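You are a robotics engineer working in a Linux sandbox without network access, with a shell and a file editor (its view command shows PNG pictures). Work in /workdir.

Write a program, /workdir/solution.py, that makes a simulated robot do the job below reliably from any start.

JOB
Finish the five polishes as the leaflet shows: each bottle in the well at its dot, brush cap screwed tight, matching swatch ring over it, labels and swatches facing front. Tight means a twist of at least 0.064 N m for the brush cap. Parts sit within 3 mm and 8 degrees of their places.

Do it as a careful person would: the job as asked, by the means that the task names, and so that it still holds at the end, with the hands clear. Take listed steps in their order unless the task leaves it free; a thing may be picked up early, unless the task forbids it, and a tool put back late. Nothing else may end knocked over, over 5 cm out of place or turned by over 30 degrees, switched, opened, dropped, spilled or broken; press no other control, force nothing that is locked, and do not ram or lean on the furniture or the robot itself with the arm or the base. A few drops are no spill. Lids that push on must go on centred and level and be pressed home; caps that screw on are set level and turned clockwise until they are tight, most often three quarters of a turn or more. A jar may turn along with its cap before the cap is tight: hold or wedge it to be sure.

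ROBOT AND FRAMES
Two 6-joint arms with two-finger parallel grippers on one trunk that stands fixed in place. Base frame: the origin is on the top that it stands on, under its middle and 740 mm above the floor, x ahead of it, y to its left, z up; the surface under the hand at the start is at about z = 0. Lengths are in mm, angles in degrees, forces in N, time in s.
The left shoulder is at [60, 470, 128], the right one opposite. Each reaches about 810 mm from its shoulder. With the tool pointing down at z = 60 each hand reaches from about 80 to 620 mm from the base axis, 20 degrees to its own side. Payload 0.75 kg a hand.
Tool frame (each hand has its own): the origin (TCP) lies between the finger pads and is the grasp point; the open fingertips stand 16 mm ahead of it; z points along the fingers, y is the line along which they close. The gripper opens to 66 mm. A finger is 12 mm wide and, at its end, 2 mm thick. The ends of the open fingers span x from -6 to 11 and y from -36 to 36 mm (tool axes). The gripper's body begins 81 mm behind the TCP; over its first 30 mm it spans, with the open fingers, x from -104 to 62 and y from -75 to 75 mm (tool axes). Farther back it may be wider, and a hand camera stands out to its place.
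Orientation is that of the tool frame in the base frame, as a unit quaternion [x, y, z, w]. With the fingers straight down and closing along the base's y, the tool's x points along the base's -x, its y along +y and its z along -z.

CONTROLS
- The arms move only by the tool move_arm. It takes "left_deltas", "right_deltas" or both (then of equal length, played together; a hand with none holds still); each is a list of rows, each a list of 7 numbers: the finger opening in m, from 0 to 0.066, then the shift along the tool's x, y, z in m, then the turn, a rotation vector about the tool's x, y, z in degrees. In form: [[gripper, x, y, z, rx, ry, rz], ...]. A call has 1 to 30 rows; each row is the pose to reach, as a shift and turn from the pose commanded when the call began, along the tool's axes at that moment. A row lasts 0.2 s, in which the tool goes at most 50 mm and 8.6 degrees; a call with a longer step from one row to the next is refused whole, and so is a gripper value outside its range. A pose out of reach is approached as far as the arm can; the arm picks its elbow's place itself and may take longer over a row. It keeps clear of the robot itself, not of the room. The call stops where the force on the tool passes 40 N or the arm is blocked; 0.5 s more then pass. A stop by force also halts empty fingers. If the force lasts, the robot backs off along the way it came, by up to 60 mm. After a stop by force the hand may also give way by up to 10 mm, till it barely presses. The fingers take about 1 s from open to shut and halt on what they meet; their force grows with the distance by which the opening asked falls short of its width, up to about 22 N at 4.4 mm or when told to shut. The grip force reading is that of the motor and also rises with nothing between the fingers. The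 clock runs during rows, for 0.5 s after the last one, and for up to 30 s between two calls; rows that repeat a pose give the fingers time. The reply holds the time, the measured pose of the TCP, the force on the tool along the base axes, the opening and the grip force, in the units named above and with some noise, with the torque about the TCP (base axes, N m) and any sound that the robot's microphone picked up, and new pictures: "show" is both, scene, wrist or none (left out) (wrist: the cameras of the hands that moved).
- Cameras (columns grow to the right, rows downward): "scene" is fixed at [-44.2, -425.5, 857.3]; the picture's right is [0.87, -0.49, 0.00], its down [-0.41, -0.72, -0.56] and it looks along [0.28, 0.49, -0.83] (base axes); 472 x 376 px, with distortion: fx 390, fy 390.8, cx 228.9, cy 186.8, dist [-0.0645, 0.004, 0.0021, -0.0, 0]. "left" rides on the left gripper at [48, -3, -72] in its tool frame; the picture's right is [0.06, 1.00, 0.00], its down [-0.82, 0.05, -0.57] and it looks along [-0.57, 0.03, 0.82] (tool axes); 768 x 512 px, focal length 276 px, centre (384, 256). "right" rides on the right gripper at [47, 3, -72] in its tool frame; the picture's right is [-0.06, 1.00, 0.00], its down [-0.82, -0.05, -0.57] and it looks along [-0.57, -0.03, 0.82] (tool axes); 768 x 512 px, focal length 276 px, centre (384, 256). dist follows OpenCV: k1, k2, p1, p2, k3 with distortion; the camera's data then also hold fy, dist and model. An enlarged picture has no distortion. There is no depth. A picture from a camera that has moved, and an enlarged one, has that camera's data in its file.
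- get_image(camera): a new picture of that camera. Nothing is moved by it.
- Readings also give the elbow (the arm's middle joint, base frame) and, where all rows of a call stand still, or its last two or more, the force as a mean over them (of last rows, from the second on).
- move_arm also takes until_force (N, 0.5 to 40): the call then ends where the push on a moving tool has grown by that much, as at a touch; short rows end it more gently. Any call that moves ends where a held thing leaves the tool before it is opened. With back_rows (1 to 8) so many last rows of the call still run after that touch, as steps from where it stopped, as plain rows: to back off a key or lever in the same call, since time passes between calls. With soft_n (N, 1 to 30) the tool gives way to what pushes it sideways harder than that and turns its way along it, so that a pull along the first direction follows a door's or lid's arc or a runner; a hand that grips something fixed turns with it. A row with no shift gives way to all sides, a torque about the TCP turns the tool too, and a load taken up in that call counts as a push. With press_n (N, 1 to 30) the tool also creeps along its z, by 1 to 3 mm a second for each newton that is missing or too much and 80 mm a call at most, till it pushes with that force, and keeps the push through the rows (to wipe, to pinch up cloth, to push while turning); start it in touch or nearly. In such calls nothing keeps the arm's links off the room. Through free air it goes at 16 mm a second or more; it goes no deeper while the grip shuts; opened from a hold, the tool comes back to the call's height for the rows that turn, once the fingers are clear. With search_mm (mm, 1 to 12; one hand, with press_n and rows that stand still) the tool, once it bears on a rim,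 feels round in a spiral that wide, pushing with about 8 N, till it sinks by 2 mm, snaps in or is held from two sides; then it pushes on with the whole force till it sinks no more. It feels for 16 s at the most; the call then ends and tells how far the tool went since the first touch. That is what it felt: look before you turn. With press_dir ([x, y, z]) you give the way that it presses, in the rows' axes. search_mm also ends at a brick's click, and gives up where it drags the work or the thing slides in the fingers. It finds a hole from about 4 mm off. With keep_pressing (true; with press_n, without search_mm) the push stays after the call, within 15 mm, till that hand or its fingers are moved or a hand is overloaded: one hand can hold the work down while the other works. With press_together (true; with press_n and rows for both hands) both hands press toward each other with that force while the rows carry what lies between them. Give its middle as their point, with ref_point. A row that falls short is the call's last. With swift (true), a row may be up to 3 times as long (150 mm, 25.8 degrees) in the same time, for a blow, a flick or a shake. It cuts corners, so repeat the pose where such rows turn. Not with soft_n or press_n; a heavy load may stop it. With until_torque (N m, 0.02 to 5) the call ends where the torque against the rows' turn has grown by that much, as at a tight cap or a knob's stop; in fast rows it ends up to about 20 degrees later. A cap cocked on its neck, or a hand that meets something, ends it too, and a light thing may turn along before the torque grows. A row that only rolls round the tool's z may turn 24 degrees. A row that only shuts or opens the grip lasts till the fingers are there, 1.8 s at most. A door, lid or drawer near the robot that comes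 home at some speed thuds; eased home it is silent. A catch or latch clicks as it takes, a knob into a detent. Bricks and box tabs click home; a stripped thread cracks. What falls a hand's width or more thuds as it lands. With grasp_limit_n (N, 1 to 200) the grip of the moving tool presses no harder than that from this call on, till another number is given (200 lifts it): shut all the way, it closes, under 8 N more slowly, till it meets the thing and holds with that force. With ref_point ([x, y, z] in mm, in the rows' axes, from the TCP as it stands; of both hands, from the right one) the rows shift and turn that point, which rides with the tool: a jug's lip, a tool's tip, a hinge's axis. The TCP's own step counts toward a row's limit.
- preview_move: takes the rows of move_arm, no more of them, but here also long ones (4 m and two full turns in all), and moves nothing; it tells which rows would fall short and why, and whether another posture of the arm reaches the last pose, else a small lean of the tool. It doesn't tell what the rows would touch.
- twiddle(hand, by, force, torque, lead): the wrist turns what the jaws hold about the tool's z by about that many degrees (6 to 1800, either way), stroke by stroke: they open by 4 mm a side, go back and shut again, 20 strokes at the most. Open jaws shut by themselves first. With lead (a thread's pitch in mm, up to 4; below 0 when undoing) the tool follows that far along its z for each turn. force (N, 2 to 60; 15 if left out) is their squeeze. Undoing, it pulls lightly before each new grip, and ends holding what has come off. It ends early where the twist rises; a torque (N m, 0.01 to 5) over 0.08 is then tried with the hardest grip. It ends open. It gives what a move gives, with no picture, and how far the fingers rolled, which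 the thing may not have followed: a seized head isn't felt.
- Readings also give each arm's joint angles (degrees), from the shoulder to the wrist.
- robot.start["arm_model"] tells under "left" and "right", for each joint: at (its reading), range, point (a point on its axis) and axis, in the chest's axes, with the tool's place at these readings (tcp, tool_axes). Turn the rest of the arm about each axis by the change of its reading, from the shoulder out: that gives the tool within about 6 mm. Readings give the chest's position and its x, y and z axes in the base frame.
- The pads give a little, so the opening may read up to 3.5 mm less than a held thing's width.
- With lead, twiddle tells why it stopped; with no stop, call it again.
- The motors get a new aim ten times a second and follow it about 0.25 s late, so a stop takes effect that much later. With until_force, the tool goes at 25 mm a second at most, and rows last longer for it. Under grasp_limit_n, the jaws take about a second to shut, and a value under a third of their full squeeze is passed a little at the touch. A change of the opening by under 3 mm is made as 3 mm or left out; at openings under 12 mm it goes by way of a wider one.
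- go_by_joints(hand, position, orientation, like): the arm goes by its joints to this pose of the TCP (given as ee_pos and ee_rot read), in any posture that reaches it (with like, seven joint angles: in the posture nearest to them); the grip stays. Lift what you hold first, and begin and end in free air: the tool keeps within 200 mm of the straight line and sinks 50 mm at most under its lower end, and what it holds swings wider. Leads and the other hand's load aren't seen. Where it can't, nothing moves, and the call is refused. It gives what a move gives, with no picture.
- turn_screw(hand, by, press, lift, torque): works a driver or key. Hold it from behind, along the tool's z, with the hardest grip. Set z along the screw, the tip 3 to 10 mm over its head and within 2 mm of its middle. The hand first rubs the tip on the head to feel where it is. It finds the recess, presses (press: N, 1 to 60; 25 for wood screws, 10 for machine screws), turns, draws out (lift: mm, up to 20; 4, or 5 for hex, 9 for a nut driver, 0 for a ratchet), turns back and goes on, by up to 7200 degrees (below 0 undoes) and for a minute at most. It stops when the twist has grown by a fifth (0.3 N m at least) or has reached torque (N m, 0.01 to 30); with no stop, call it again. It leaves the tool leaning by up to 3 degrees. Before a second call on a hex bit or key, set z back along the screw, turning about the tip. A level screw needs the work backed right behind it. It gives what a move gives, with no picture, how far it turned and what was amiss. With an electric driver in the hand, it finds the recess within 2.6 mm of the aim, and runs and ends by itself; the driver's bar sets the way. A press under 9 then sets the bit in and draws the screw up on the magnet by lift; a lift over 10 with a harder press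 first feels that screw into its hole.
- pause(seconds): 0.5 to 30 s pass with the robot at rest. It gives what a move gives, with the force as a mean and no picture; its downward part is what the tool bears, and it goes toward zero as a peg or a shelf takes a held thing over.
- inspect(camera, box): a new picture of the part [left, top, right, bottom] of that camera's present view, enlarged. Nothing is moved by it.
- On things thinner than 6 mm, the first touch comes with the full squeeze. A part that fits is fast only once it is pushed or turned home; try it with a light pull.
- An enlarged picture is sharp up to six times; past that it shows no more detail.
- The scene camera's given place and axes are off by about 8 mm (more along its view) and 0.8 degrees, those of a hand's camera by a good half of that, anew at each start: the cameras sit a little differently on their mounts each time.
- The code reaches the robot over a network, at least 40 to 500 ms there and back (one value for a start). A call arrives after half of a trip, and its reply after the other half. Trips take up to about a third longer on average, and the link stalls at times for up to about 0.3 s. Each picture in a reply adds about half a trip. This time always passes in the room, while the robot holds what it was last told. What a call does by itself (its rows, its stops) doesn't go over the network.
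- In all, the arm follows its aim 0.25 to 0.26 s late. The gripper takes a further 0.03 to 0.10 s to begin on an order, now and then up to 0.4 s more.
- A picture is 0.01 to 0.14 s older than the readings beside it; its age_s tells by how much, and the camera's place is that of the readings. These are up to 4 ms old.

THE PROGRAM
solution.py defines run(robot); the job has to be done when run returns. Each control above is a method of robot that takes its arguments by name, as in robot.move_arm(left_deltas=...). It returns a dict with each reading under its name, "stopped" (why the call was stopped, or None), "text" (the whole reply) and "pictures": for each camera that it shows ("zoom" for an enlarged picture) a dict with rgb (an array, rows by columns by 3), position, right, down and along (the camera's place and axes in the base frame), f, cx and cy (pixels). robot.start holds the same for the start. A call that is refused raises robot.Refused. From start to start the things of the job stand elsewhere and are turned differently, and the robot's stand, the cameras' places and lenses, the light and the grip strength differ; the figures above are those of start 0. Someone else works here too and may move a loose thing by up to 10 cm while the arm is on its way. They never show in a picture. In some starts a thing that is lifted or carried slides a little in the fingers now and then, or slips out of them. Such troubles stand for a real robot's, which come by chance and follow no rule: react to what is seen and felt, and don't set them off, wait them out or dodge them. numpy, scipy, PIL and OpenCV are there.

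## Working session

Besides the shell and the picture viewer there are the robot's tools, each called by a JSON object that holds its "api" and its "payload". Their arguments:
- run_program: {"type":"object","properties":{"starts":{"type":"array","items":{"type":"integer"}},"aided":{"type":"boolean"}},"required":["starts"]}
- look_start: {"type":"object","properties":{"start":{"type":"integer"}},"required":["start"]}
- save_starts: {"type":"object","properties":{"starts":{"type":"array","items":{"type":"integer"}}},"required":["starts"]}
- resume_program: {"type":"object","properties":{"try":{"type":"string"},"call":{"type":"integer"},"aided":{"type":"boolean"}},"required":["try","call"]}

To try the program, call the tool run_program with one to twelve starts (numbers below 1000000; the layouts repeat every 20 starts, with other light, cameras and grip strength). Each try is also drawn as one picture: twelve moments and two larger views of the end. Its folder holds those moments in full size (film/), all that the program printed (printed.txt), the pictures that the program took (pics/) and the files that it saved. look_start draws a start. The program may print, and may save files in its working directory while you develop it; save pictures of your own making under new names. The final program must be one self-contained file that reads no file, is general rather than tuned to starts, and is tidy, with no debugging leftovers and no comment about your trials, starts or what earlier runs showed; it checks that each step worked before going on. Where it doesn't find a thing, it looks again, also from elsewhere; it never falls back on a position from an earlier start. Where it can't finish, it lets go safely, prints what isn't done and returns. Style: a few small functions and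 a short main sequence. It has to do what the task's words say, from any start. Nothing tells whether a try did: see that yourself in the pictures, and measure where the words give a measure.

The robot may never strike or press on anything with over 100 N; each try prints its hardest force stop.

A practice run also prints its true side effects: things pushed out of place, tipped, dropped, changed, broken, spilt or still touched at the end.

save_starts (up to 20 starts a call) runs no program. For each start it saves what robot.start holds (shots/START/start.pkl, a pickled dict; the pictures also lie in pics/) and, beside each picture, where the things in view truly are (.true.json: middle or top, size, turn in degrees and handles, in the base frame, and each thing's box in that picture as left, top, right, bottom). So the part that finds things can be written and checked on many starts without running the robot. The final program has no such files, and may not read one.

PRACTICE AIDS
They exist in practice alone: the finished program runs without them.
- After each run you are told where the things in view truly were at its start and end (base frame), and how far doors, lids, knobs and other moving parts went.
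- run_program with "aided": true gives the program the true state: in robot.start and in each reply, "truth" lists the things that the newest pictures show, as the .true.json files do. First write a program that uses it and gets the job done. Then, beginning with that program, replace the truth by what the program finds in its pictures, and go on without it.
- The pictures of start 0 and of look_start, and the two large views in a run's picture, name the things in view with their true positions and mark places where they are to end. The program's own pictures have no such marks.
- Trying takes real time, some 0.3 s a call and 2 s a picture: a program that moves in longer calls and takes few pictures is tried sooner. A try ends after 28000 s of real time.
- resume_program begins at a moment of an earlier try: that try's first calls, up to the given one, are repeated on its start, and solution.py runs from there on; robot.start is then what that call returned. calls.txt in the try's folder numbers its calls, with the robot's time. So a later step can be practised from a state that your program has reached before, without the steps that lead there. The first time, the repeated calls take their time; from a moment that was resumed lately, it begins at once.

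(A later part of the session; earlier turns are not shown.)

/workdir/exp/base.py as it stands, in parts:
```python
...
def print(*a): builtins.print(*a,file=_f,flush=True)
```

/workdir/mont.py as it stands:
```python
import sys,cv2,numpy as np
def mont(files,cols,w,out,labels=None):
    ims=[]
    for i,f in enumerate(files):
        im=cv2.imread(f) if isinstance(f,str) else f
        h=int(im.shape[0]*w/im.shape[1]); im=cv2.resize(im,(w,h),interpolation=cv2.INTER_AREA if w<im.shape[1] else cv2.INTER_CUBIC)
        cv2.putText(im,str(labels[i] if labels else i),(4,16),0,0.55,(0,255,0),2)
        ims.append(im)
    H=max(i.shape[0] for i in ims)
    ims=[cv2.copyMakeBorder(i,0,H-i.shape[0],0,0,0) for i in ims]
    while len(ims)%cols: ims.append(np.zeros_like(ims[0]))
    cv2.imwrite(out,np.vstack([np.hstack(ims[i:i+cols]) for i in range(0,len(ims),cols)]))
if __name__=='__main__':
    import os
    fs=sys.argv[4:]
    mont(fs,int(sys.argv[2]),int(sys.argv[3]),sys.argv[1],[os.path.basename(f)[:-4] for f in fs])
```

```bash
cd /workdir && cat src/c_arm.py
```

```text
# ---------------------------------------------------------------- arms

DOWN = frame(turn=(0, 180, 0))
TRAVEL_HEIGHT = 88


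class Stuck(Exception):
    """A step that can't be done."""


def camera_of(picture):
    pose = frame(picture["position"])
    pose[:3, :3] = Rotation.from_matrix(np.c_[picture["right"], picture["down"], picture["along"]]).as_matrix()
    return pose


class Chain:
    """An arm's links. Joints: swing, upper arm from the vertical, elbow, forearm roll, wrist bend, tool roll."""
    low, high = np.array([-150, -60, 15, -150, 14, -168]), np.array([150, 79, 162, 150, 121, 168])

    def __init__(self, start, side):
        model = start["arm_model"][side]
        shoulder, elbow, wrist = np.array(model["point"])[[1, 3, 5]]
        self.shoulder = shoulder + start["chest position"]
        self.upper, self.fore, self.hand = norm(np.diff([shoulder, elbow, wrist, model["tcp"]], axis=0), axis=1)

    def pose(self, q):
        return (frame(self.shoulder, (0, 0, q[0])) @ frame(turn=(0, q[1], 0)) @ frame((0, 0, self.upper), (0, q[2], 0))
                @ frame((0, 0, self.fore), (0, 0, q[3])) @ frame(turn=(0, q[4], 0))
                @ frame((0, 0, self.hand), (0, 0, q[5])))

    def joints(self, pose):
        x, y, z = put(pose, (0, 0, -self.hand)) - self.shoulder
        cosine = (x * x + y * y + z * z - self.upper ** 2 - self.fore ** 2) / (2 * self.upper * self.fore)
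        bend = np.arccos(np.clip(cosine, -1, 1))
        lean = np.arctan2(np.hypot(x, y), z) - np.arctan2(self.fore * np.sin(bend), self.upper + self.fore * np.cos(bend))
        arm = np.degrees([np.arctan2(y, x), lean, bend])
        m = (spin(arm[0]) @ frame(turn=(0, arm[1] + arm[2], 0)))[:3, :3].T @ pose[:3, :3]
        return np.r_[arm, np.degrees([np.arctan2(m[1, 2], m[0, 2]), np.arccos(np.clip(m[2, 2], -1, 1)),
                                      np.arctan2(m[2, 1], -m[2, 0])])]

    def play(self, q):
        """How far each joint sags below its aim, and the dead band that friction adds either way."""
        x, y, _ = self.pose(q)[:3, 3] - self.shoulder
        out = np.hypot(x, y) / 500
        return np.array([0, -.95 * out, -.9 * out, 0, .15, 0]), np.array([.08, .75 * out, .36, .18, .18, .1])


class Arm:
    """One arm with its camera. Its poses are true ones: the errors found by calibrate are taken out."""

    def __init__(self, robot, side):
        self.robot, self.side, self.sign = robot, side, 1 if side == "left" else -1
        self.chain = Chain(robot.start, side)
        self.errors, self.stand = np.zeros(6), np.eye(4)
        self.opening, self.load = Fingers.open, None
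        self.read(robot.start)
        self.lag = self.chain.play(self.q)[0]
        self.given_mount = self.mount = inv(self.chain.pose(self.q)) @ camera_of(robot.start["pictures"][side])

    def read(self, reply):
        pose = frame(reply[self.side + "_ee_pos"])
        pose[:3, :3] = Rotation.from_quat(reply[self.side + "_ee_rot"]).as_matrix()
        self.q, self.gap, self.reply = self.chain.joints(pose), reply[self.side + "_finger_gap"], reply

    @property
    def pose(self):
        return self.stand @ self.chain.pose(self.q + self.errors)

    def joints(self, pose):
        return self.chain.joints(inv(self.stand) @ pose) - self.errors

    def leeway(self, pose):
        """Degrees left to the nearest joint limit; below 0 the pose is out of reach."""
        q = self.joints(pose)
        return min((q - Chain.low).min(), (Chain.high - q).min())

    def route(self, a, b, step=30):
        """Poses along the straight way from a to b, turning whichever way the wrist allows; None if neither does."""
        turn = b @ inv(a)
        yaw, shift = yaw_of(turn), b[:3, 3] - a[:3, 3]
        lean = turn_of(spin(-yaw) @ turn)
        for yaw in (yaw, yaw - np.copysign(360, yaw)):
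            count = int(max(norm(shift) / step, np.hypot(yaw, norm(lean)) / 6.5)) + 1
            poses = [frame(a[:3, 3] + t * shift, (0, 0, t * yaw)) @ frame(turn=t * lean) @ frame(-a[:3, 3]) @ a
                     for t in np.arange(count + 1) / count]
            jumps = abs(np.diff([self.joints(pose) for pose in poses], axis=0)).max()
            if jumps < 30 and min(map(self.leeway, poses[1:])) > min(self.leeway(a), 0) - 6:
                return poses[1:]
        return None

    def follow(self, poses, touching=False, **options):
        """Takes the tool through the poses, aiming past each by the joints' sag and friction. Tells of a stop."""
        for first in range(0, len(poses), 26):
            aim, q, lag, aims = self.q + self.lag, self.q, self.lag, []
            for pose in poses[first:first + 26]:
                goal = self.joints(pose)
                sag, band = self.chain.play(goal)
                share = np.clip(abs(goal - q) / .12, 0, 1)
                lag = lag + share * (sag + band * np.sign(goal - q) - lag)
                q = goal
                aims.append(q + lag)
            before = self.q  #DBG
            self.send(aim, aims, **options)
            DBG.move(self, before, aim, aims, q, touching)  #DBG
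            sag, band = self.chain.play(self.q)
            if self.reply["stopped"]:
                self.lag = sag
                return self.reply["stopped"]
            self.lag = aims[-1] - self.q
            if not touching:
                self.lag = np.clip(self.lag, sag - 1.4 * band, sag + 1.4 * band)
        return None

    def send(self, aim, aims, **options):
        start, steps = self.chain.pose(aim), [np.zeros(6)]
        for q in aims:
            step = offset(start, self.chain.pose(q))
            if norm(step[3:] - steps[-1][3:]) > 8.4 or norm(step[:3] - steps[-1][:3]) > 49:
                steps.append((step + steps[-1]) / 2)
            steps.append(step)
        rows = [[self.opening / 1000, *map(float, step[:3] / 1000), *map(float, step[3:])] for step in steps[1:]]
        self.read(self.robot.move_arm(**{self.side + "_deltas": rows}, **options))

    def within_reach(self, pose):
        """The pose, its tool leaning toward the shoulder by as much as the arm needs to get there."""
        x, y, _ = pose[:3, 3] - self.chain.shoulder
        for lean in range(60):
            leaning = frame(pose[:3, 3], lean * np.array([y, -x, 0]) / np.hypot(x, y)) @ frame(-pose[:3, 3]) @ pose
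            if self.joints(leaning)[2] >= Chain.low[2]:
                return leaning
        return pose

    def aloft(self, pose, load=None):
        """The pose raised till hand and load pass over everything on the table."""
        points = np.vstack([Fingers.bulk(self.opening)] + ([] if load is None else [load]))
        return raised(pose, max(0, TRAVEL_HEIGHT - put(pose, points)[:, 2].min()))

    def upright(self, pose):
        """The pose over the same spot with the tool pointing down and its roll at the middle of its range."""
        x, y, _ = pose[:3, 3] - self.chain.shoulder
        return self.within_reach(self.aloft(frame(pose[:3, 3], (0, 0, np.degrees(np.arctan2(y, x)))) @ DOWN, self.load))

    def travel(self, goal):
        """Up, across and down to the goal."""
        start, end = (self.within_reach(self.aloft(pose, self.load)) for pose in (self.pose, goal))
        for via in ([], [self.upright(start)], [self.upright(end)], [self.upright(start), self.upright(end)]):
            stops = [self.pose, start, *via, end, goal]
            legs = [self.route(a, b) for a, b in zip(stops, stops[1:]) if abs(offset(a, b)).max() > .01]
            if None not in legs:
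                return self.follow(sum(legs, []))
        raise Stuck(f"the {self.side} arm finds no way to {goal[:3, 3].round()}")

    def shift(self, goal, step=30, **options):
        """Straight to the goal."""
        return self.follow(self.route(self.pose, goal, step) or [], **options)

    def settle(self, goal, within, point=(0, 0, 0)):
        """Moves till that point of the tool is this close to its place, sideways. Tells whether it got there."""
        for attempt in range(7):
            miss = put(goal, point) - put(self.pose, point)
            if norm(miss[:2]) < within and abs(miss[2]) < 2.5 * within and norm(offset(goal, self.pose)[3:]) < 1:
                break
            self.shift(goal, 10)
        DBG.note('settle', attempt, miss, offset(goal, self.pose)[3:])  #DBG
        return attempt < 6

    def grip(self, opening):
        self.opening = opening
        row = [opening / 1000, 0, 0, 0, 0, 0, 0]
        self.read(self.robot.move_arm(**{self.side + "_deltas": [row] * 2}))

    def look(self):
        picture = self.robot.get_image(camera=self.side)["pictures"][self.side]
        self.q = self.chain.joints(camera_of(picture) @ inv(self.given_mount))
        view = View(picture, self.pose @ self.mount)
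        for side in (1, -1):
            view.hide(put(self.pose, Fingers.shadow(self.gap) * (1, side, 1)))
        DBG.view(self, view)  #DBG
        return view

    def calibrate(self, sightings):
        """Finds the camera's true mount and the joints' errors from (joints, view, rack's pose) sightings.

        Gives the rack's pose.
        """
        self.mount = inv(spot_fingers([view for _, view, _ in sightings], self.given_mount)) @ self.given_mount
        seen = [(q, inv(view.camera) @ rack) for q, view, rack in sightings if rack is not None]
        rack = self.chain.pose(seen[0][0]) @ self.mount @ seen[0][1]
        rack = frame((*rack[:2, 3], 0), (0, 0, yaw_of(rack)))
        slack = np.r_[1, 1, 1, 3, 3, 3, 40, 40, 3, .5, .5, 10, .4, .4, .8, .2, .2, .2]

        def misfit(x):
            mount, place = self.mount @ frame(x[12:15], x[15:]), rack @ frame(x[6:9], x[9:12])
            misses = [offset(self.chain.pose(q + x[:6]) @ mount, place @ inv(in_view)) for q, in_view in seen]
            return np.r_[(np.array(misses) / (.5, .5, .5, .15, .15, .15)).ravel(), x / slack]

        x = least_squares(misfit, np.zeros(18), loss="soft_l1", f_scale=2).x
        self.errors, place = x[:6], rack @ frame(x[6:9], x[9:12])
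        level = frame((*place[:2, 3], 0), (0, 0, yaw_of(place)))
        self.stand, self.mount = level @ inv(place), self.mount @ frame(x[12:15], x[15:])
        return level
```

```bash
cd /workdir && cat src/d_bench.py src/e_job.py src/z_dbg.py
```

```text
# ---------------------------------------------------------------- the bench and what stands on it

BOARD, HOLDER = 6, 38
SURE = .6


class Part:
    def __init__(self, shape, colour):
        self.shape, self.colour, self.pose = shape, colour, None
        self.placed = self.front_known = False

    def __str__(self):
        return f"{self.colour} {self.shape.name}"


def box(pose, corners):
    low, high = np.min(corners, axis=0), np.max(corners, axis=0)
    return inv(pose @ frame((low + high) / 2)), (high - low) / 2


def grasp(shape, turn, lean, pad=None):
    """The tool's pose in the frame of the part that it holds. It leans toward the side of its camera."""
    tool = spin(turn) @ DOWN @ frame(turn=(0, -lean, 0)) @ frame(np.negative(pad or shape.pad))
    return raised(tool, shape.tips - put(tool, Fingers.corners(0)[1:3])[:, 2].min())


class Bench:
    def __init__(self, robot):
        self.robot, self.rack = robot, None
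        self.left, self.right = self.arms = Arm(robot, "left"), Arm(robot, "right")
        self.bottles = [Part(Bottle, colour) for colour in Rack.colours]
        self.rings = [Part(Ring, colour) for colour in Rack.colours]
        self.caps = [Part(Cap, "gold") for _ in Rack.colours]
        self.parts = self.bottles + self.caps + self.rings
        self.holder = None

    def obstacles(self, apart_from=None):
        """Boxes round the camera pole, the arms' stands, the leaflet behind the rack and everything seen."""
        boxes = [box(np.eye(4), [(-45, -45, 0), (45, 45, 900)])]
        boxes += [box(frame(arm.chain.shoulder), [(-60, -60, -130), (60, 60, 60)]) for arm in self.arms]
        if self.rack is not None:
            foot = max(385, put(self.rack, Rack.wells)[:, 0].max() + 70)
            boxes += [box(frame((foot, self.rack[1, 3], 0), (0, 20, 0)), [(0, -260, 0), (150, 260, 285)]),
                      box(self.rack, [Rack.half * (-1, -1, 0), Rack.half])]
        return boxes + [box(part.pose, solid) for part in self.parts if part.pose is not None and part is not apart_from
                        for solid in part.shape.solids]

    def strain(self, arm, tool, opening, boxes, load=None):
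        """What speaks against the hand's going there: tight joints and little room. Infinite if it can't."""
        leeway = min(arm.leeway(tool), arm.leeway(arm.aloft(tool, load)))
        if leeway < 0:
            return np.inf
        points = put(tool, Fingers.bulk(opening))
        room = min((abs(put(into, points)) - half).max(1).min() for into, half in boxes)
        return np.inf if room < -2 else max(0, 14 - leeway) + 3 * max(0, 7 - room)

    def plan(self, part, goal):
        """The easiest way to take the part to the goal in one grasp, as (strain, arm, grasp, goal); or None."""
        shape, boxes, ways = part.shape, self.obstacles(part), []
        for arm, lean in [(arm, lean) for arm in self.arms for lean in shape.leans]:
            holds = {turn: grasp(shape, turn, lean) for turn in shape.turns}
            picks = {turn: self.strain(arm, part.pose @ hold, shape.width + 12, boxes, put(inv(hold), shape.corners))
                     for turn, hold in holds.items()}
            ends = {turn: self.strain(arm, goal @ hold, shape.width + 8, boxes, put(inv(hold), shape.corners))
                    for turn, hold in holds.items()}
            ways += [(picks[a] + ends[b] + .4 * lean + abs(yaw_of(goal @ spin(b - a) @ inv(part.pose))) / 60,
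                      arm, holds[a], goal @ spin(b - a))
                     for a in holds for b in holds if (a == b or shape is Cap) and picks[a] + ends[b] < np.inf]
        for way in sorted(ways, key=lambda way: way[0])[:60]:
            _, arm, hold, end = way
            load = put(inv(hold), shape.corners)
            if arm.route(arm.aloft(part.pose @ hold, load), arm.aloft(end @ hold, load)):
                return way
        return None

    def park(self, arm):
        rest = frame((250, 400 * arm.sign, 210)) @ DOWN
        if norm((arm.pose - rest)[:3, 3]) > 30:
            arm.travel(rest)

    def take_turn(self, arm):
        """Gets the other arm out of this one's way."""
        other = self.right if arm is self.left else self.left
        if other.pose[1, 3] * other.sign < 290:
            self.park(other)

    def look_at(self, arm, point, height, yaws=(0, 45, -45, 90, -90), lean=0):
        """A view of the point from above, with the first of these yaws that the hand has room for; or None."""
        arm.opening = Fingers.open
        boxes = self.obstacles()
        for yaw in yaws:
            tool = frame(point, (0, 0, yaw)) @ DOWN @ frame(turn=(0, -lean, 0)) @ frame((0, 0, -height))
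            tool = arm.within_reach(tool)
            if self.strain(arm, tool, Fingers.open, boxes) < 20:
                self.take_turn(arm)
                arm.travel(tool)
                return arm.look()
        return None

    def find_rack(self, arm):
        """Searches the middle of the table. Gives (joints, view, rack's pose)."""
        for y, x in grid((60, 150, 0), (280, 350, 210)):
            view = self.look_at(arm, (x, y * arm.sign, 0), 260)
            rack, fit = spot_rack(view) if view else (None, 0)
            if fit > SURE:
                return arm.q, view, rack
        raise Stuck("the rack is nowhere to be seen")

    def calibrate(self, arm):
        """Looks at the rack from several sides, which tells where hand and camera truly are."""
        sightings = [self.find_rack(arm)]
        rack = sightings[0][2] if self.rack is None else self.rack
        near_end = min(put(rack, [(-45, 0, 0), (45, 0, 0)]), key=lambda point: -point[1] * arm.sign) * (1, 1, 0)
        for height, yaw, lean in ((150, 0, 0), (125, -55, 0), (140, 50, 0), (130, 0, 20), (180, -25, 10), (180, 25, 0)):
            view = self.look_at(arm, near_end + (12, 0, 0), height, [yaw * arm.sign], lean)
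            if view:
                pose, fit = spot_rack(view)
                DBG.note('rack', fit)  #DBG
                sightings.append((arm.q, view, pose if fit > .75 else None))
            if sum(pose is not None for _, _, pose in sightings) == 5:
                break
        rack = arm.calibrate(sightings)
        if self.rack is None:
            self.rack = rack
        arm.stand = self.rack @ inv(rack) @ arm.stand
        DBG.note('calibrated', arm.side, arm.errors, (arm.mount - arm.given_mount)[:3, 3], offset(np.eye(4), arm.stand), rack[:2, 3], yaw_of(rack))  #DBG

    def note_parts(self, view, parts):
        """Enters those of the parts that the view shows standing."""
        for part in [part for part in parts if part.shape is not Cap and part.pose is None]:
            for pose, fit in spot(view, part.shape, part.colour, frame((0, 0, BOARD)))[:1]:
                if fit > SURE:
                    part.pose = pose
        missing = [part for part in parts if part.shape is Cap and part.pose is None]
        for pose, fit in spot(view, Cap, "gold", frame((0, 0, HOLDER))) if missing else []:
            others = [norm((part.pose - pose)[:2, 3]) for part in self.parts if part.pose is not None]
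            if missing and fit > SURE and min(others, default=99) > 15:
                missing.pop(0).pose = pose
        for part in parts:
            if part.shape is Bottle and part.pose is not None and not part.front_known:
                self.note_label(view, part)

    def note_label(self, view, bottle):
        pose, fit = track(view, Bottle, bottle.colour, [bottle.pose], 4)
        for turn in (0, 90, 180, 270) if fit > SURE else ():
            if (label_share(view, pose @ spin(turn)) or 0) > .55:
                bottle.pose, bottle.front_known = pose @ spin(turn), True

    def survey(self, arm, parts):
        """Looks over the arm's side of the table till all these parts are found."""
        for y, x in grid((300, 200, 400), (240, 320, 400))[:6]:
            if all(part.pose is not None for part in parts):
                break
            view = self.look_at(arm, (x, y * arm.sign, 0), 210)
            if view:
                self.note_parts(view, parts)
        DBG.parts(parts)  #DBG

    def read_label(self, arm, bottle):
        """Looks at the bottle's faces in turn till one shows the label."""
        for turn in (0, 90, 180, 270):
            if bottle.front_known:
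                return
            yaw = yaw_of(bottle.pose) + turn
            point = put(frame(bottle.pose[:3, 3], (0, 0, yaw)), (-25, 0, 0))
            view = self.look_at(arm, point, 115, (yaw, yaw + 30, yaw - 30))
            if view:
                self.note_parts(view, self.bottles)


# ---------------------------------------------------------------- handling

def in_hand(arm, view, part, hold):
    """Where the part sits in the fingers, as the tool's pose in its frame; None if it isn't there."""
    clear, view.clear = view.clear, np.ones_like(view.clear)
    expected = arm.pose @ inv(hold)
    pad = arm.pose @ frame(part.shape.pad)
    poses = [pad @ frame(turn=(0, pitch, 0)) @ inv(pad) @ expected for pitch in span(12, 3)]
    shifts = grid(span(6, 1), [0], span(8, 1)) @ pad[:3, :3].T
    pose = match(view, part.shape, poses, shifts, view.paint(part.colour))
    pose, fit = refine(view, part.shape, pose, (1, 1, 1, 2, 2, 2))
    view.clear = clear
    view.hide(put(pose, part.shape.corners))
    DBG.fit(view, part.shape, pose, fit, -99)  #DBG
    DBG.note('in hand', part, fit, offset(expected, pose))  #DBG
    return inv(pose) @ arm.pose


def pick(bench, arm, part, hold):
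    shape = part.shape
    bench.take_turn(arm)
    arm.opening = Fingers.open
    arm.travel(raised(part.pose @ hold, 42))
    view = arm.look()
    pose, fit = track(view, shape, part.colour, [part.pose @ spin(a) for a in ((0,) if shape is Cap else (0, -6, 6))], 8)
    DBG.note('pick', part, fit, offset(part.pose, pose))  #DBG
    if fit < SURE:
        part.pose = None
        return False
    part.pose = pose
    arm.opening = shape.width + 14
    arm.shift(raised(pose @ hold, 12), 10)
    arm.settle(raised(pose @ hold, 12), 1.5)
    arm.shift(pose @ hold, 4)
    arm.settle(pose @ hold, .8)
    arm.grip(0)
    DBG.note('gap', arm.gap, offset(pose @ hold, arm.pose))  #DBG
    if abs(arm.gap - shape.width + 1.3) > 2.5:
        arm.grip(shape.width + 14)
        return False
    arm.load = put(inv(hold), shape.corners)
    arm.shift(raised(arm.pose, 35), 6)
    return True


def lower(arm, tool, entry, point):
    arm.settle(raised(tool, entry + 3), .6, point)
    arm.shift(raised(tool, -2), 3, touching=True)
    for attempt in range(3):
        miss = put(arm.pose, point) - put(tool, point)
        DBG.note('lowered', miss, offset(tool, arm.pose)[3:], arm.reply[arm.side + '_force'])  #DBG
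        if miss[2] < 1.5:
            break
        DBG.snap(arm)  #DBG
        return miss[2]
    return miss[2]


def release(arm, part):
    arm.grip(part.shape.width + 10)
    arm.load = None
    arm.shift(arm.within_reach(raised(arm.pose, 42)), 8)


def place(bench, arm, part, hold, goal, entry, sight=None):
    tool = raised(goal @ hold, entry + 12)
    if part.shape is not Bottle and sight:
        back = tool[:3, 0] * (1, 1, 0)
        tool = frame(-back / norm(back) * 20 * max(0, 1 - tilt_of(tool @ DOWN) / 35)) @ tool
    arm.travel(arm.within_reach(tool))
    view = arm.look()
    hold = in_hand(arm, view, part, hold)
    if sight:
        seen = sight(view)
        goal = seen @ spin(yaw_of(inv(seen) @ goal)) if part.shape is Cap else seen
    left = lower(arm, goal @ hold, entry, put(inv(hold), (0, 0, 0)))
    part.pose = arm.pose @ inv(hold)
    release(arm, part)
    arm.grip(Fingers.open)
    view = arm.look()
    pose, fit = track(view, part.shape, part.colour, [part.pose], 5, (3, 3, 3, 3, 3, 3), 21 if sight else -9)
    DBG.note('placed', part, fit, offset(goal, pose))  #DBG
    part.pose = pose


def relay_spot(bench, part):
    x = np.clip(bench.rack[0, 3] - 100, 130, 200)
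    return frame((x, 0, 0), (0, 0, -90))


def bring(bench, part, goal, entry, sight):
    for attempt in range(4):
        if part.pose is None:
            return
        way, direct = bench.plan(part, goal), True
        if way is None:
            way, direct = bench.plan(part, relay_spot(bench, part)), False
        cost, arm, hold, end = way
        DBG.note('PLAN', part, direct, cost, arm.side, 'lean', tilt_of(hold @ DOWN), arm.joints(part.pose @ hold), arm.joints(end @ hold))  #DBG
        if not pick(bench, arm, part, hold):
            continue
        place(bench, arm, part, hold, end, entry if direct else 0, sight if direct else None)
        if direct:
            part.placed = True
            return


def see_rack(bench, view):
    pose = match(view, Rack, [bench.rack @ spin(a) for a in (0, -1, 1)], grid(span(4, 1), span(4, 1), [0]))
    pose, fit = refine(view, Rack, pose, (3, 3, 2, .5, .5, 2))
    DBG.fit(view, Rack, pose, fit, -9)  #DBG
    DBG.note('rack', fit, offset(bench.rack, pose))  #DBG
    return pose


def see_bottle(view, bottle):
    pose, fit = track(view, Bottle, bottle.colour, [bottle.pose], 5, floor=21)
    DBG.note('bottle', fit, offset(bottle.pose, pose))  #DBG
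    return pose


def see_cap(view, cap, bottle):
    pose, fit = track(view, Cap, "gold", [cap.pose], 5)
    DBG.note('cap', fit, offset(cap.pose, pose))  #DBG
    return pose


def screw(bench, cap, bottle):
    arm = min(bench.arms, key=lambda arm: norm(arm.chain.shoulder - bottle.pose[:3, 3]))
    bench.take_turn(arm)
    axis = frame(cap.pose[:3, 3], (0, 0, yaw_of(bottle.pose)))
    boxes = bench.obstacles(cap)
    holds = [grasp(Cap, turn, 0, (0, 0, 6)) for turn in Cap.turns]
    hold = min(holds, key=lambda hold: abs(arm.joints(axis @ hold)[5]) + abs(yaw_of(axis @ hold @ DOWN)))
    arm.opening = Fingers.open
    arm.travel(arm.within_reach(raised(axis @ hold, 40)))
    view = arm.look()
    pose = see_cap(view, cap, bottle)
    base = see_bottle(view, bottle)
    DBG.note('cap on bottle', offset(base, pose))  #DBG
    axis = frame(put(pose, (0, 0, 20)) - (0, 0, 20), (0, 0, yaw_of(bottle.pose)))
    arm.opening = 30
    arm.shift(arm.within_reach(axis @ hold), 6)
    arm.settle(arm.within_reach(axis @ hold), .7)
    for _ in range(2):
        arm.read(bench.robot.twiddle(hand=arm.side, by=720, force=15, torque=.1, lead=3))
        DBG.note('twiddle', arm.reply['stopped'], arm.reply['text'][:300], offset(axis @ hold, arm.pose), arm.gap)  #DBG
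    arm.lag = arm.chain.play(arm.q)[0]
    arm.grip(40)
    arm.shift(arm.within_reach(raised(arm.pose, 40)), 8)
    arm.grip(66)
    view = arm.look()
    cap.pose = see_cap(view, cap, bottle)
    DBG.note('cap on bottle', offset(see_bottle(view, bottle), cap.pose))  #DBG


def run(robot):
    bench = Bench(robot)
    DBG.bench = bench  #DBG
    for arm in (bench.right, bench.left):
        bench.calibrate(arm)
    bench.survey(bench.left, bench.bottles)
    order = sorted(range(5), key=lambda i: put(bench.rack, Rack.wells[i])[1])
    for i in order:
        bottle = bench.bottles[i]
        bench.read_label(bench.left, bottle)
        bring(bench, bottle, bench.rack @ frame(Rack.wells[i]), 13, lambda view: see_rack(bench, view) @ frame(Rack.wells[i]))
    bench.survey(bench.right, bench.caps + bench.rings)
    for i in order[::-1][::2]:
        bottle = bench.bottles[i]
        loose = [cap for cap in bench.caps if cap.pose is not None and not cap.placed]
        cap = max(loose, key=lambda cap: cap.pose[1, 3])
        seat = frame((0, 0, 39))
        bring(bench, cap, bottle.pose @ seat, 36, lambda view: see_bottle(view, bottle) @ seat)
        screw(bench, cap, bottle)
        bring(bench, bench.rings[i], frame(bottle.pose[:3, 3] + (0, 0, 36), (0, 0, yaw_of(bench.rack))), 36,
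              lambda view: frame(np.r_[put(see_cap(view, cap, bottle), (0, 0, 34))[:2], 44], (0, 0, yaw_of(bench.rack))))
    for arm in bench.arms:
        bench.park(arm)


import pickle, time, traceback
np.set_printoptions(precision=2, suppress=True, linewidth=200)
class DBG:
    f = open('log.txt', 'w'); views = []; moves = []; last = None; im = None; bench = None; t = 0; calls = 0
    def note(*a):
        print('%4.0f c%d v%d' % (DBG.t, DBG.calls, len(DBG.views) - 1), *[('%.2f' % x if isinstance(x, (float, np.floating)) else x) for x in a], file=DBG.f, flush=True)
    def parts(ps):
        for p in ps: DBG.note(' ', p, None if p.pose is None else (p.pose[:3, 3].round(), round(yaw_of(p.pose)), round(tilt_of(p.pose)), p.front_known))
    def move(arm, before, aim, aims, q, touching):
        DBG.t = arm.reply['t']
        DBG.moves.append(dict(side=arm.side, before=before, aim=aim, aims=np.array(aims), goal=q, q=arm.q, touching=touching, t=DBG.t, stopped=arm.reply['stopped'], load=arm.load is not None, F=arm.reply[arm.side + '_force']))
        if arm.reply['stopped']: DBG.note('STOPPED', arm.side, arm.reply['stopped'])
    def flush():
        if DBG.last is not None: cv2.imwrite('v%03d.jpg' % (len(DBG.views) - 1), DBG.im, [cv2.IMWRITE_JPEG_QUALITY, 88])
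    def view(arm, view):
        DBG.flush(); DBG.last = view; DBG.im = view.rgb[..., ::-1].copy()
        DBG.views.append(dict(side=arm.side, camera=view.camera, tool=arm.pose, gap=arm.gap, call=DBG.calls, q=arm.q))
    def snap(arm): arm.look()
    def fit(view, shape, pose, fit, floor):
        if view is not DBG.last or fit < .4: return
        uv = view.trace(pose, visible_edges(view, shape, pose, floor))[0]
        for u in uv[(abs(uv) < 2000).all(1)]: cv2.circle(DBG.im, tuple(int(a * 8) for a in u), 4, (0, 255, 0) if fit > .6 else (255, 128, 0), -1, cv2.LINE_AA, 3)
class Counted:
    def __init__(s, r): s.r = r; s.start = r.start; s.Refused = r.Refused
    def __getattr__(s, n):
        def call(**k):
            out = getattr(s.r, n)(**k); DBG.calls += 1; DBG.t = out.get('t', DBG.t); return out
        return call
_run = run
def run(robot):
    try: _run(Counted(robot))
    except Exception: DBG.note(traceback.format_exc()); print(traceback.format_exc()[-600:])
    DBG.flush(); DBG.note('END'); pickle.dump(dict(views=DBG.views, moves=DBG.moves), open('log.pkl', 'wb'))
```

```bash
cd /workdir && ls runs && for s in 105 112 104; do echo == $s; grep -n -A3 -E "twiddle|cap on bottle" runs/010_start$s/log.txt | cut -c1-330 | head -40; done; grep -n twiddle runs/010_start105/calls.txt | head
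```

```text
002_start1
003_start2
004_start2
005_start2
005_start5
006_start2
007_start5
008_start1
008_start12
008_start17
008_start4
009_start24
009_start42
009_start5
010_start104
010_start105
010_start112
== 105
81: 221 c157 v38 cap on bottle [ 1.88  0.98 39.53 -0.53 -0.75 87.71]
82- 225 c160 v38 settle 2 [-0.55 -0.07 -0.97] [-0.23  0.01 -0.25]
83: 294 c161 v38 twiddle None t: 293.9
84-left_ee_pos: [286.2, 147.4, 78.7]
85-left_ee_rot: [0.978, -0.205, -0.02, 0.032]
86-left_force: [1.3, -1.7, 2.7]
--
93: 388 c162 v38 twiddle None t: 388.4
94-left_ee_pos: [282.9, 152.7, 72.5]
95-left_ee_rot: [0.98, -0.198, -0.016, 0.028]
96-left_force: [3.8, -4.7, 1.5]
--
105: 393 c166 v39 cap on bottle [ 0.31 -4.39 38.91 -0.48 -0.91 92.71]
106- 393 c166 v39 PLAN red ring False 5.37 right lean 0.00 [ 50.98  17.41 112.72   1.41  48.05  50.9 ] [73.   45.26 69.12  1.5  63.8  71.11]
107- 403 c170 v40 pick red ring 0.62 [-1.13  0.06 -0.74 -0.18  0.09  2.36]
108- 405 c171 v40 settle 0 [ 0.06 -0.4  -0.4 ] [-0.45 -0.04  0.27]
--
137: 491 c236 v50 cap on bottle [ 2.85  8.41 39.88 -0.8   1.48 86.82]
138- 494 c238 v50 settle 1 [-0.01  0.12 -0.17] [ 0.09 -0.26  0.01]
139: 522 c239 v50 twiddle the arm has no room for the strokes t: 521.6
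140-left_ee_pos: [298.9, 42.1, 79.8]
141-left_ee_rot: [0.894, -0.447, -0.017, 0.034]
142-left_force: [-2.9, 6.5, 0.5]
--
149: 552 c240 v50 twiddle the arm has no room for the strokes t: 551.6
150-left_ee_pos: [298.7, 42.1, 79.8]
151-left_ee_rot: [0.96, -0.278, -0.023, 0.03]
152-left_force: [1.1, -2.0, 0.1]
--
161: 556 c244 v51 cap on bottle [ 1.18 -0.18 41.07 -0.73  1.45 90.84]
162- 556 c244 v51 PLAN teal ring True 20.16 right lean 0.00 [  39.33    6.13  127.11    1.45   45.17 -146.29] [  64.47   58.51   35.89    1.43   83.82 -123.53]
163- 572 c249 v52 pick teal ring 0.64 [ 0.18  1.03 -2.96 -0.11 -0.   -4.9 ]
164- 574 c250 v52 settle 0 [0.93 0.52 1.85] [-0.11 -0.12 -0.27]
== 112
98: 273 c193 v41 cap on bottle [-9.02 -0.65 49.17 -2.41 -2.33 89.03]
99- 277 c196 v41 settle 2 [-0.14  0.68 -1.59] [ 0.24 -0.24 -0.06]
100: 356 c197 v41 twiddle None t: 355.9
101-left_ee_pos: [317.8, 110.6, 64.1]
102-left_ee_rot: [0.988, -0.15, 0.003, -0.02]
103-left_force: [3.9, -5.4, -1.0]
--
110: 436 c198 v41 twiddle None t: 435.7
111-left_ee_pos: [316.0, 111.1, 53.1]
112-left_ee_rot: [0.93, -0.368, 0.001, -0.021]
113-left_force: [2.3, -3.1, 3.1]
--
122: 441 c202 v42 cap on bottle [-6.41 -2.45 48.1  -1.77 -2.11 87.29]
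123- 441 c202 v42 PLAN red ring False 2.20 right lean 0.00 [ 35.58  19.8  110.63   4.35  51.56  33.51] [72.9  45.8  69.19  4.08 67.18 68.95]
124- 452 c206 v43 pick red ring 0.75 [-0.47 -1.45  1.02 -0.35  0.05  1.88]
125- 455 c208 v43 settle 1 [-1.22 -0.18 -0.03] [-0.4  -0.12 -0.03]
--
154: 542 c267 v53 cap on bottle [-7.16  1.04 47.35 -3.82  4.97 89.18]
155- 548 c273 v53 settle 5 [ 0.53 -0.25 -0.21] [-0.06 -0.04  0.03]
156: 582 c274 v53 twiddle the arm has no room for the strokes t: 582.2
157-left_ee_pos: [223.3, 415.9, 215.1]
158-left_ee_rot: [-0.026, 0.999, 0.014, -0.019]
159-left_force: [6.0, -2.4, 2.8]
--
166: 619 c275 v53 twiddle the arm has no room for the strokes t: 618.7
167-left_ee_pos: [223.3, 416.0, 215.1]
168-left_ee_rot: [-0.026, 0.999, 0.014, -0.019]
169-left_force: [5.4, -2.8, 1.9]
--
178: 623 c279 v54 cap on bottle [-9.65  1.99 46.37 -3.81  4.85 87.83]
179- 623 c279 v54 PLAN teal ring True 32.14 right lean 0.00 [ 20.73  12.75 120.32   4.34  48.97  16.47] [56.3  52.41 48.08  4.15 81.55 45.2 ]
180- 628 c281 v55 pick teal ring 0.79 [-3.93 -2.55  1.19 -0.5   0.04 -2.11]
181- 631 c283 v55 settle 1 [ 0.18 -0.43  2.04] [ 0.17 -0.17  0.2 ]
--
202: 685 c323 v63 cap on bottle [-0.28  5.34 41.59  0.22 -0.69 88.97]
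203- 690 c327 v63 settle 3 [ 0.1  -0.67  1.11] [-0.18  0.03  0.06]
204: 759 c328 v63 twiddle the arm has no room for the strokes t: 758.6
205-left_ee_pos: [223.2, 416.0, 215.1]
206-left_ee_rot: [-0.026, 0.999, 0.014, -0.019]
207-left_force: [-0.5, 0.4, -1.7]
== 104
89: 291 c189 v41 cap on bottle [  6.51  -1.23  45.88  -1.23   1.36 -91.07]
90- 298 c195 v41 settle 5 [ 0.32 -0.07 -1.03] [ 0.24 -0.05  0.09]
91: 388 c196 v41 twiddle None t: 388.2
92-left_ee_pos: [213.5, 132.2, 76.7]
93-left_ee_rot: [0.999, 0.047, 0.006, 0.019]
94-left_force: [1.1, -1.4, -1.0]
--
101: 416 c197 v41 twiddle the arm has no room for the strokes t: 415.6
102-left_ee_pos: [214.0, 134.2, 77.6]
103-left_ee_rot: [0.859, -0.511, 0.016, 0.001]
104-left_force: [2.0, -3.4, 1.4]
--
113: 420 c201 v42 cap on bottle [  3.55   1.14  53.    -1.13   1.13 -86.9 ]
114- 420 c201 v42 PLAN pink ring False 3.49 right lean 0.00 [ 45.36   1.57 132.58   1.71  44.58  49.53] [81.08 42.6  73.83  1.29 62.2  82.09]
115- 432 c205 v43 pick pink ring 0.80 [-0.03  0.48  0.36 -0.21  0.02  1.46]
116- 436 c208 v43 settle 2 [0.37 1.08 0.  ] [ 0.22  0.33 -0.29]
--
145: 549 c284 v53 cap on bottle [ -0.18  -2.06  41.86  -0.09   0.07 -86.82]
146- 552 c286 v53 settle 1 [-0.07 -0.55 -0.29] [ 0.09 -0.16 -0.21]
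147: 624 c287 v53 twiddle None t: 623.5
148-left_ee_pos: [214.7, 13.3, 63.6]
149-left_ee_rot: [0.93, -0.368, -0.001, 0.009]
150-left_force: [1.7, -5.9, 2.4]
--
157: 659 c288 v53 twiddle the arm has no room for the strokes t: 659.2
158-left_ee_pos: [213.9, 15.5, 65.5]
159-left_ee_rot: [0.909, -0.416, -0.007, 0.006]
160-left_force: [-1.1, 5.8, 0.2]
--
169: 664 c292 v54 cap on bottle [  2.65  -2.55  44.61  -0.88  -0.2  -90.65]
170- 664 c292 v54 PLAN teal ring True 19.75 right lean 0.00 [ 36.18  -4.43 138.4    1.55  44.74  38.49] [  72.3    45.89   59.16    1.31   73.55 -103.61]
171- 676 c296 v55 pick teal ring 0.75 [-0.36  0.29 -0.28 -0.36  0.09 -1.55]
172- 679 c299 v55 settle 2 [1.24 0.51 1.2 ] [0.09 0.29 0.04]
--
192: 743 c342 v62 cap on bottle [  0.79   3.2   47.01  -7.62  -1.41 -90.44]
193- 747 c345 v62 settle 2 [0.48 0.07 0.45] [-0.07  0.32  0.09]
194: 820 c346 v62 twiddle None t: 820.2
195-left_ee_pos: [243.0, 397.0, 214.0]
196-left_ee_rot: [0.0, 1.0, -0.019, 0.015]
197-left_force: [0.4, -0.8, -4.6]
161:161 293.9 s twiddle
162:162 388.4 s twiddle
239:239 521.6 s twiddle
240:240 551.6 s twiddle
```

```bash
cd /workdir && cat runs/010_start105/printed.txt | head -30; ls runs/010_start105 | head -20; ls runs/010_start105/film; sed -n 1,5p runs/010_start105/calls.txt
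```

```text
Traceback (most recent call last):
  File "solution.py", line 1004, in run
    try: _run(Counted(robot))
         ~~~~^^^^^^^^^^^^^^^^
  File "solution.py", line 967, in run
    screw(bench, cap, bottle)
    ~~~~~^^^^^^^^^^^^^^^^^^^^
  File "solution.py", line 923, in screw
    axis = frame(cap.pose[:3, 3], (0, 0, yaw_of(bottle.pose)))
                 ~~~~~~~~^^^^^^^
TypeError: 'NoneType' object is not subscriptable

calls.txt
film
film.png
log.pkl
log.txt
pics
printed.txt
solution.py
v000.jpg
v001.jpg
v002.jpg
v003.jpg
v004.jpg
v005.jpg
v006.jpg
v007.jpg
v008.jpg
v009.jpg
v010.jpg
v011.jpg
00_0s.png
01_29s.png
02_48s.png
03_72s.png
04_94s.png
05_120s.png
06_141s.png
07_178s.png
08_214s.png
09_431s.png
10_522s.png
11_644s.png
1 3.2 s move_arm
2 5.4 s move_arm
3 5.5 s get_image
4 7.3 s move_arm
5 7.4 s get_image
```

```bash
cd /workdir && sed -n 68,82p runs/010_start105/log.txt | cut -c1-220; python3 mont.py view/m.png 2 1500 runs/010_start105/v036.jpg runs/010_start105/v037.jpg runs/010_start105/v038.jpg runs/010_start105/v039.jpg; python3 -c "
import json,glob
f=sorted(glob.glob('shots/*5/pics/*left*.true.json'))[0]
d=json.load(open(f)); print(str(d)[:900])"
```

```text
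 186 c134 v33   pink ring (array([ 257., -264.,    8.]), -83, 0, False)
 186 c134 v33 PLAN gold cap True 18.72 right lean 35.00 [ 34.38  16.87 112.3   48.33  38.08 -91.53] [ 63.9   59.99  37.93  24.37  51.92 -42.57]
 191 c136 v34 pick gold cap 0.89 [-0.16  2.7  -2.29 -0.05  0.42 -0.35]
 192 c137 v34 settle 0 [0.09 0.55 0.38] [ 0.11 -0.08 -0.23]
 194 c139 v34 settle 1 [ 0.23 -0.76  0.1 ] [-0.07 -0.02 -0.2 ]
 196 c140 v34 gap 16.80 [-0.3  -0.27  0.21  0.01 -0.   -0.47]
 201 c143 v35 in hand gold cap 0.72 [-0.2  -1.18  0.87 -0.21  0.66  0.33]
 201 c143 v35 bottle 0.61 [ 0.96 -0.35 -0.01 -0.08 -0.28 -0.01]
 205 c148 v35 settle 5 [ 0.54  0.19 -0.33] [-0.09  0.25  0.03]
 209 c149 v35 lowered [0.1  3.1  2.99] [-0.24 -0.95  0.21] [6.1, 10.6, 11.5]
 214 c154 v37 placed gold cap 0.83 [-0.18  1.94  2.87 -1.13  0.02 -0.11]
 221 c157 v38 cap 0.83 [ 0.44 -0.91 -0.71  0.56 -0.48  0.1 ]
 221 c157 v38 bottle 0.49 [-2.07 -0.93  1.63  0.22 -0.04  2.29]
 221 c157 v38 cap on bottle [ 1.88  0.98 39.53 -0.53 -0.75 87.71]
 225 c160 v38 settle 2 [-0.55 -0.07 -0.97] [-0.23  0.01 -0.25]
{'time_s': 0.0, 'things': [{'name': 'house color rack', 'centre': [322.0, 63.0, 11.0], 'size': [300.0, 77.0, 21.0], 'yaw': -75.0, 'tilt': 0, 'foot_top_z': [0.0, 21.0], 'box': [155, 0, 548, 180]}, {'name': 'house polish bottle', 'centre': [262.0, 420.0, 30.0], 'size': [30.0, 30.0, 47.0], 'yaw': -84.0, 'tilt': 0, 'foot_top_z': [6.0, 53.0], 'box': [753, 54, 768, 79]}, {'name': 'house polish bottle', 'centre': [260.0, 352.0, 30.0], 'size': [30.0, 30.0, 47.0], 'yaw': -98.0, 'tilt': 0, 'foot_top_z': [6.0, 53.0], 'box': [684, 12, 768, 71]}, {'name': 'house polish bottle', 'centre': [249.0, 300.0, 30.0], 'size': [30.0, 30.0, 47.0], 'yaw': 53.0, 'tilt': 0, 'foot_top_z': [6.0, 53.0], 'box': [638, 0, 734, 51]}, {'name': 'house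 polish bottle', 'centre': [333.0, 387.0, 30.0], 'size': [30.0, 30.0, 47.0], 'yaw': -95.0, 'tilt': 0, 'foot_top_z': [6.0, 53.0], 'box': [675, 124, 748, 169]}, {'name': 'house 
```

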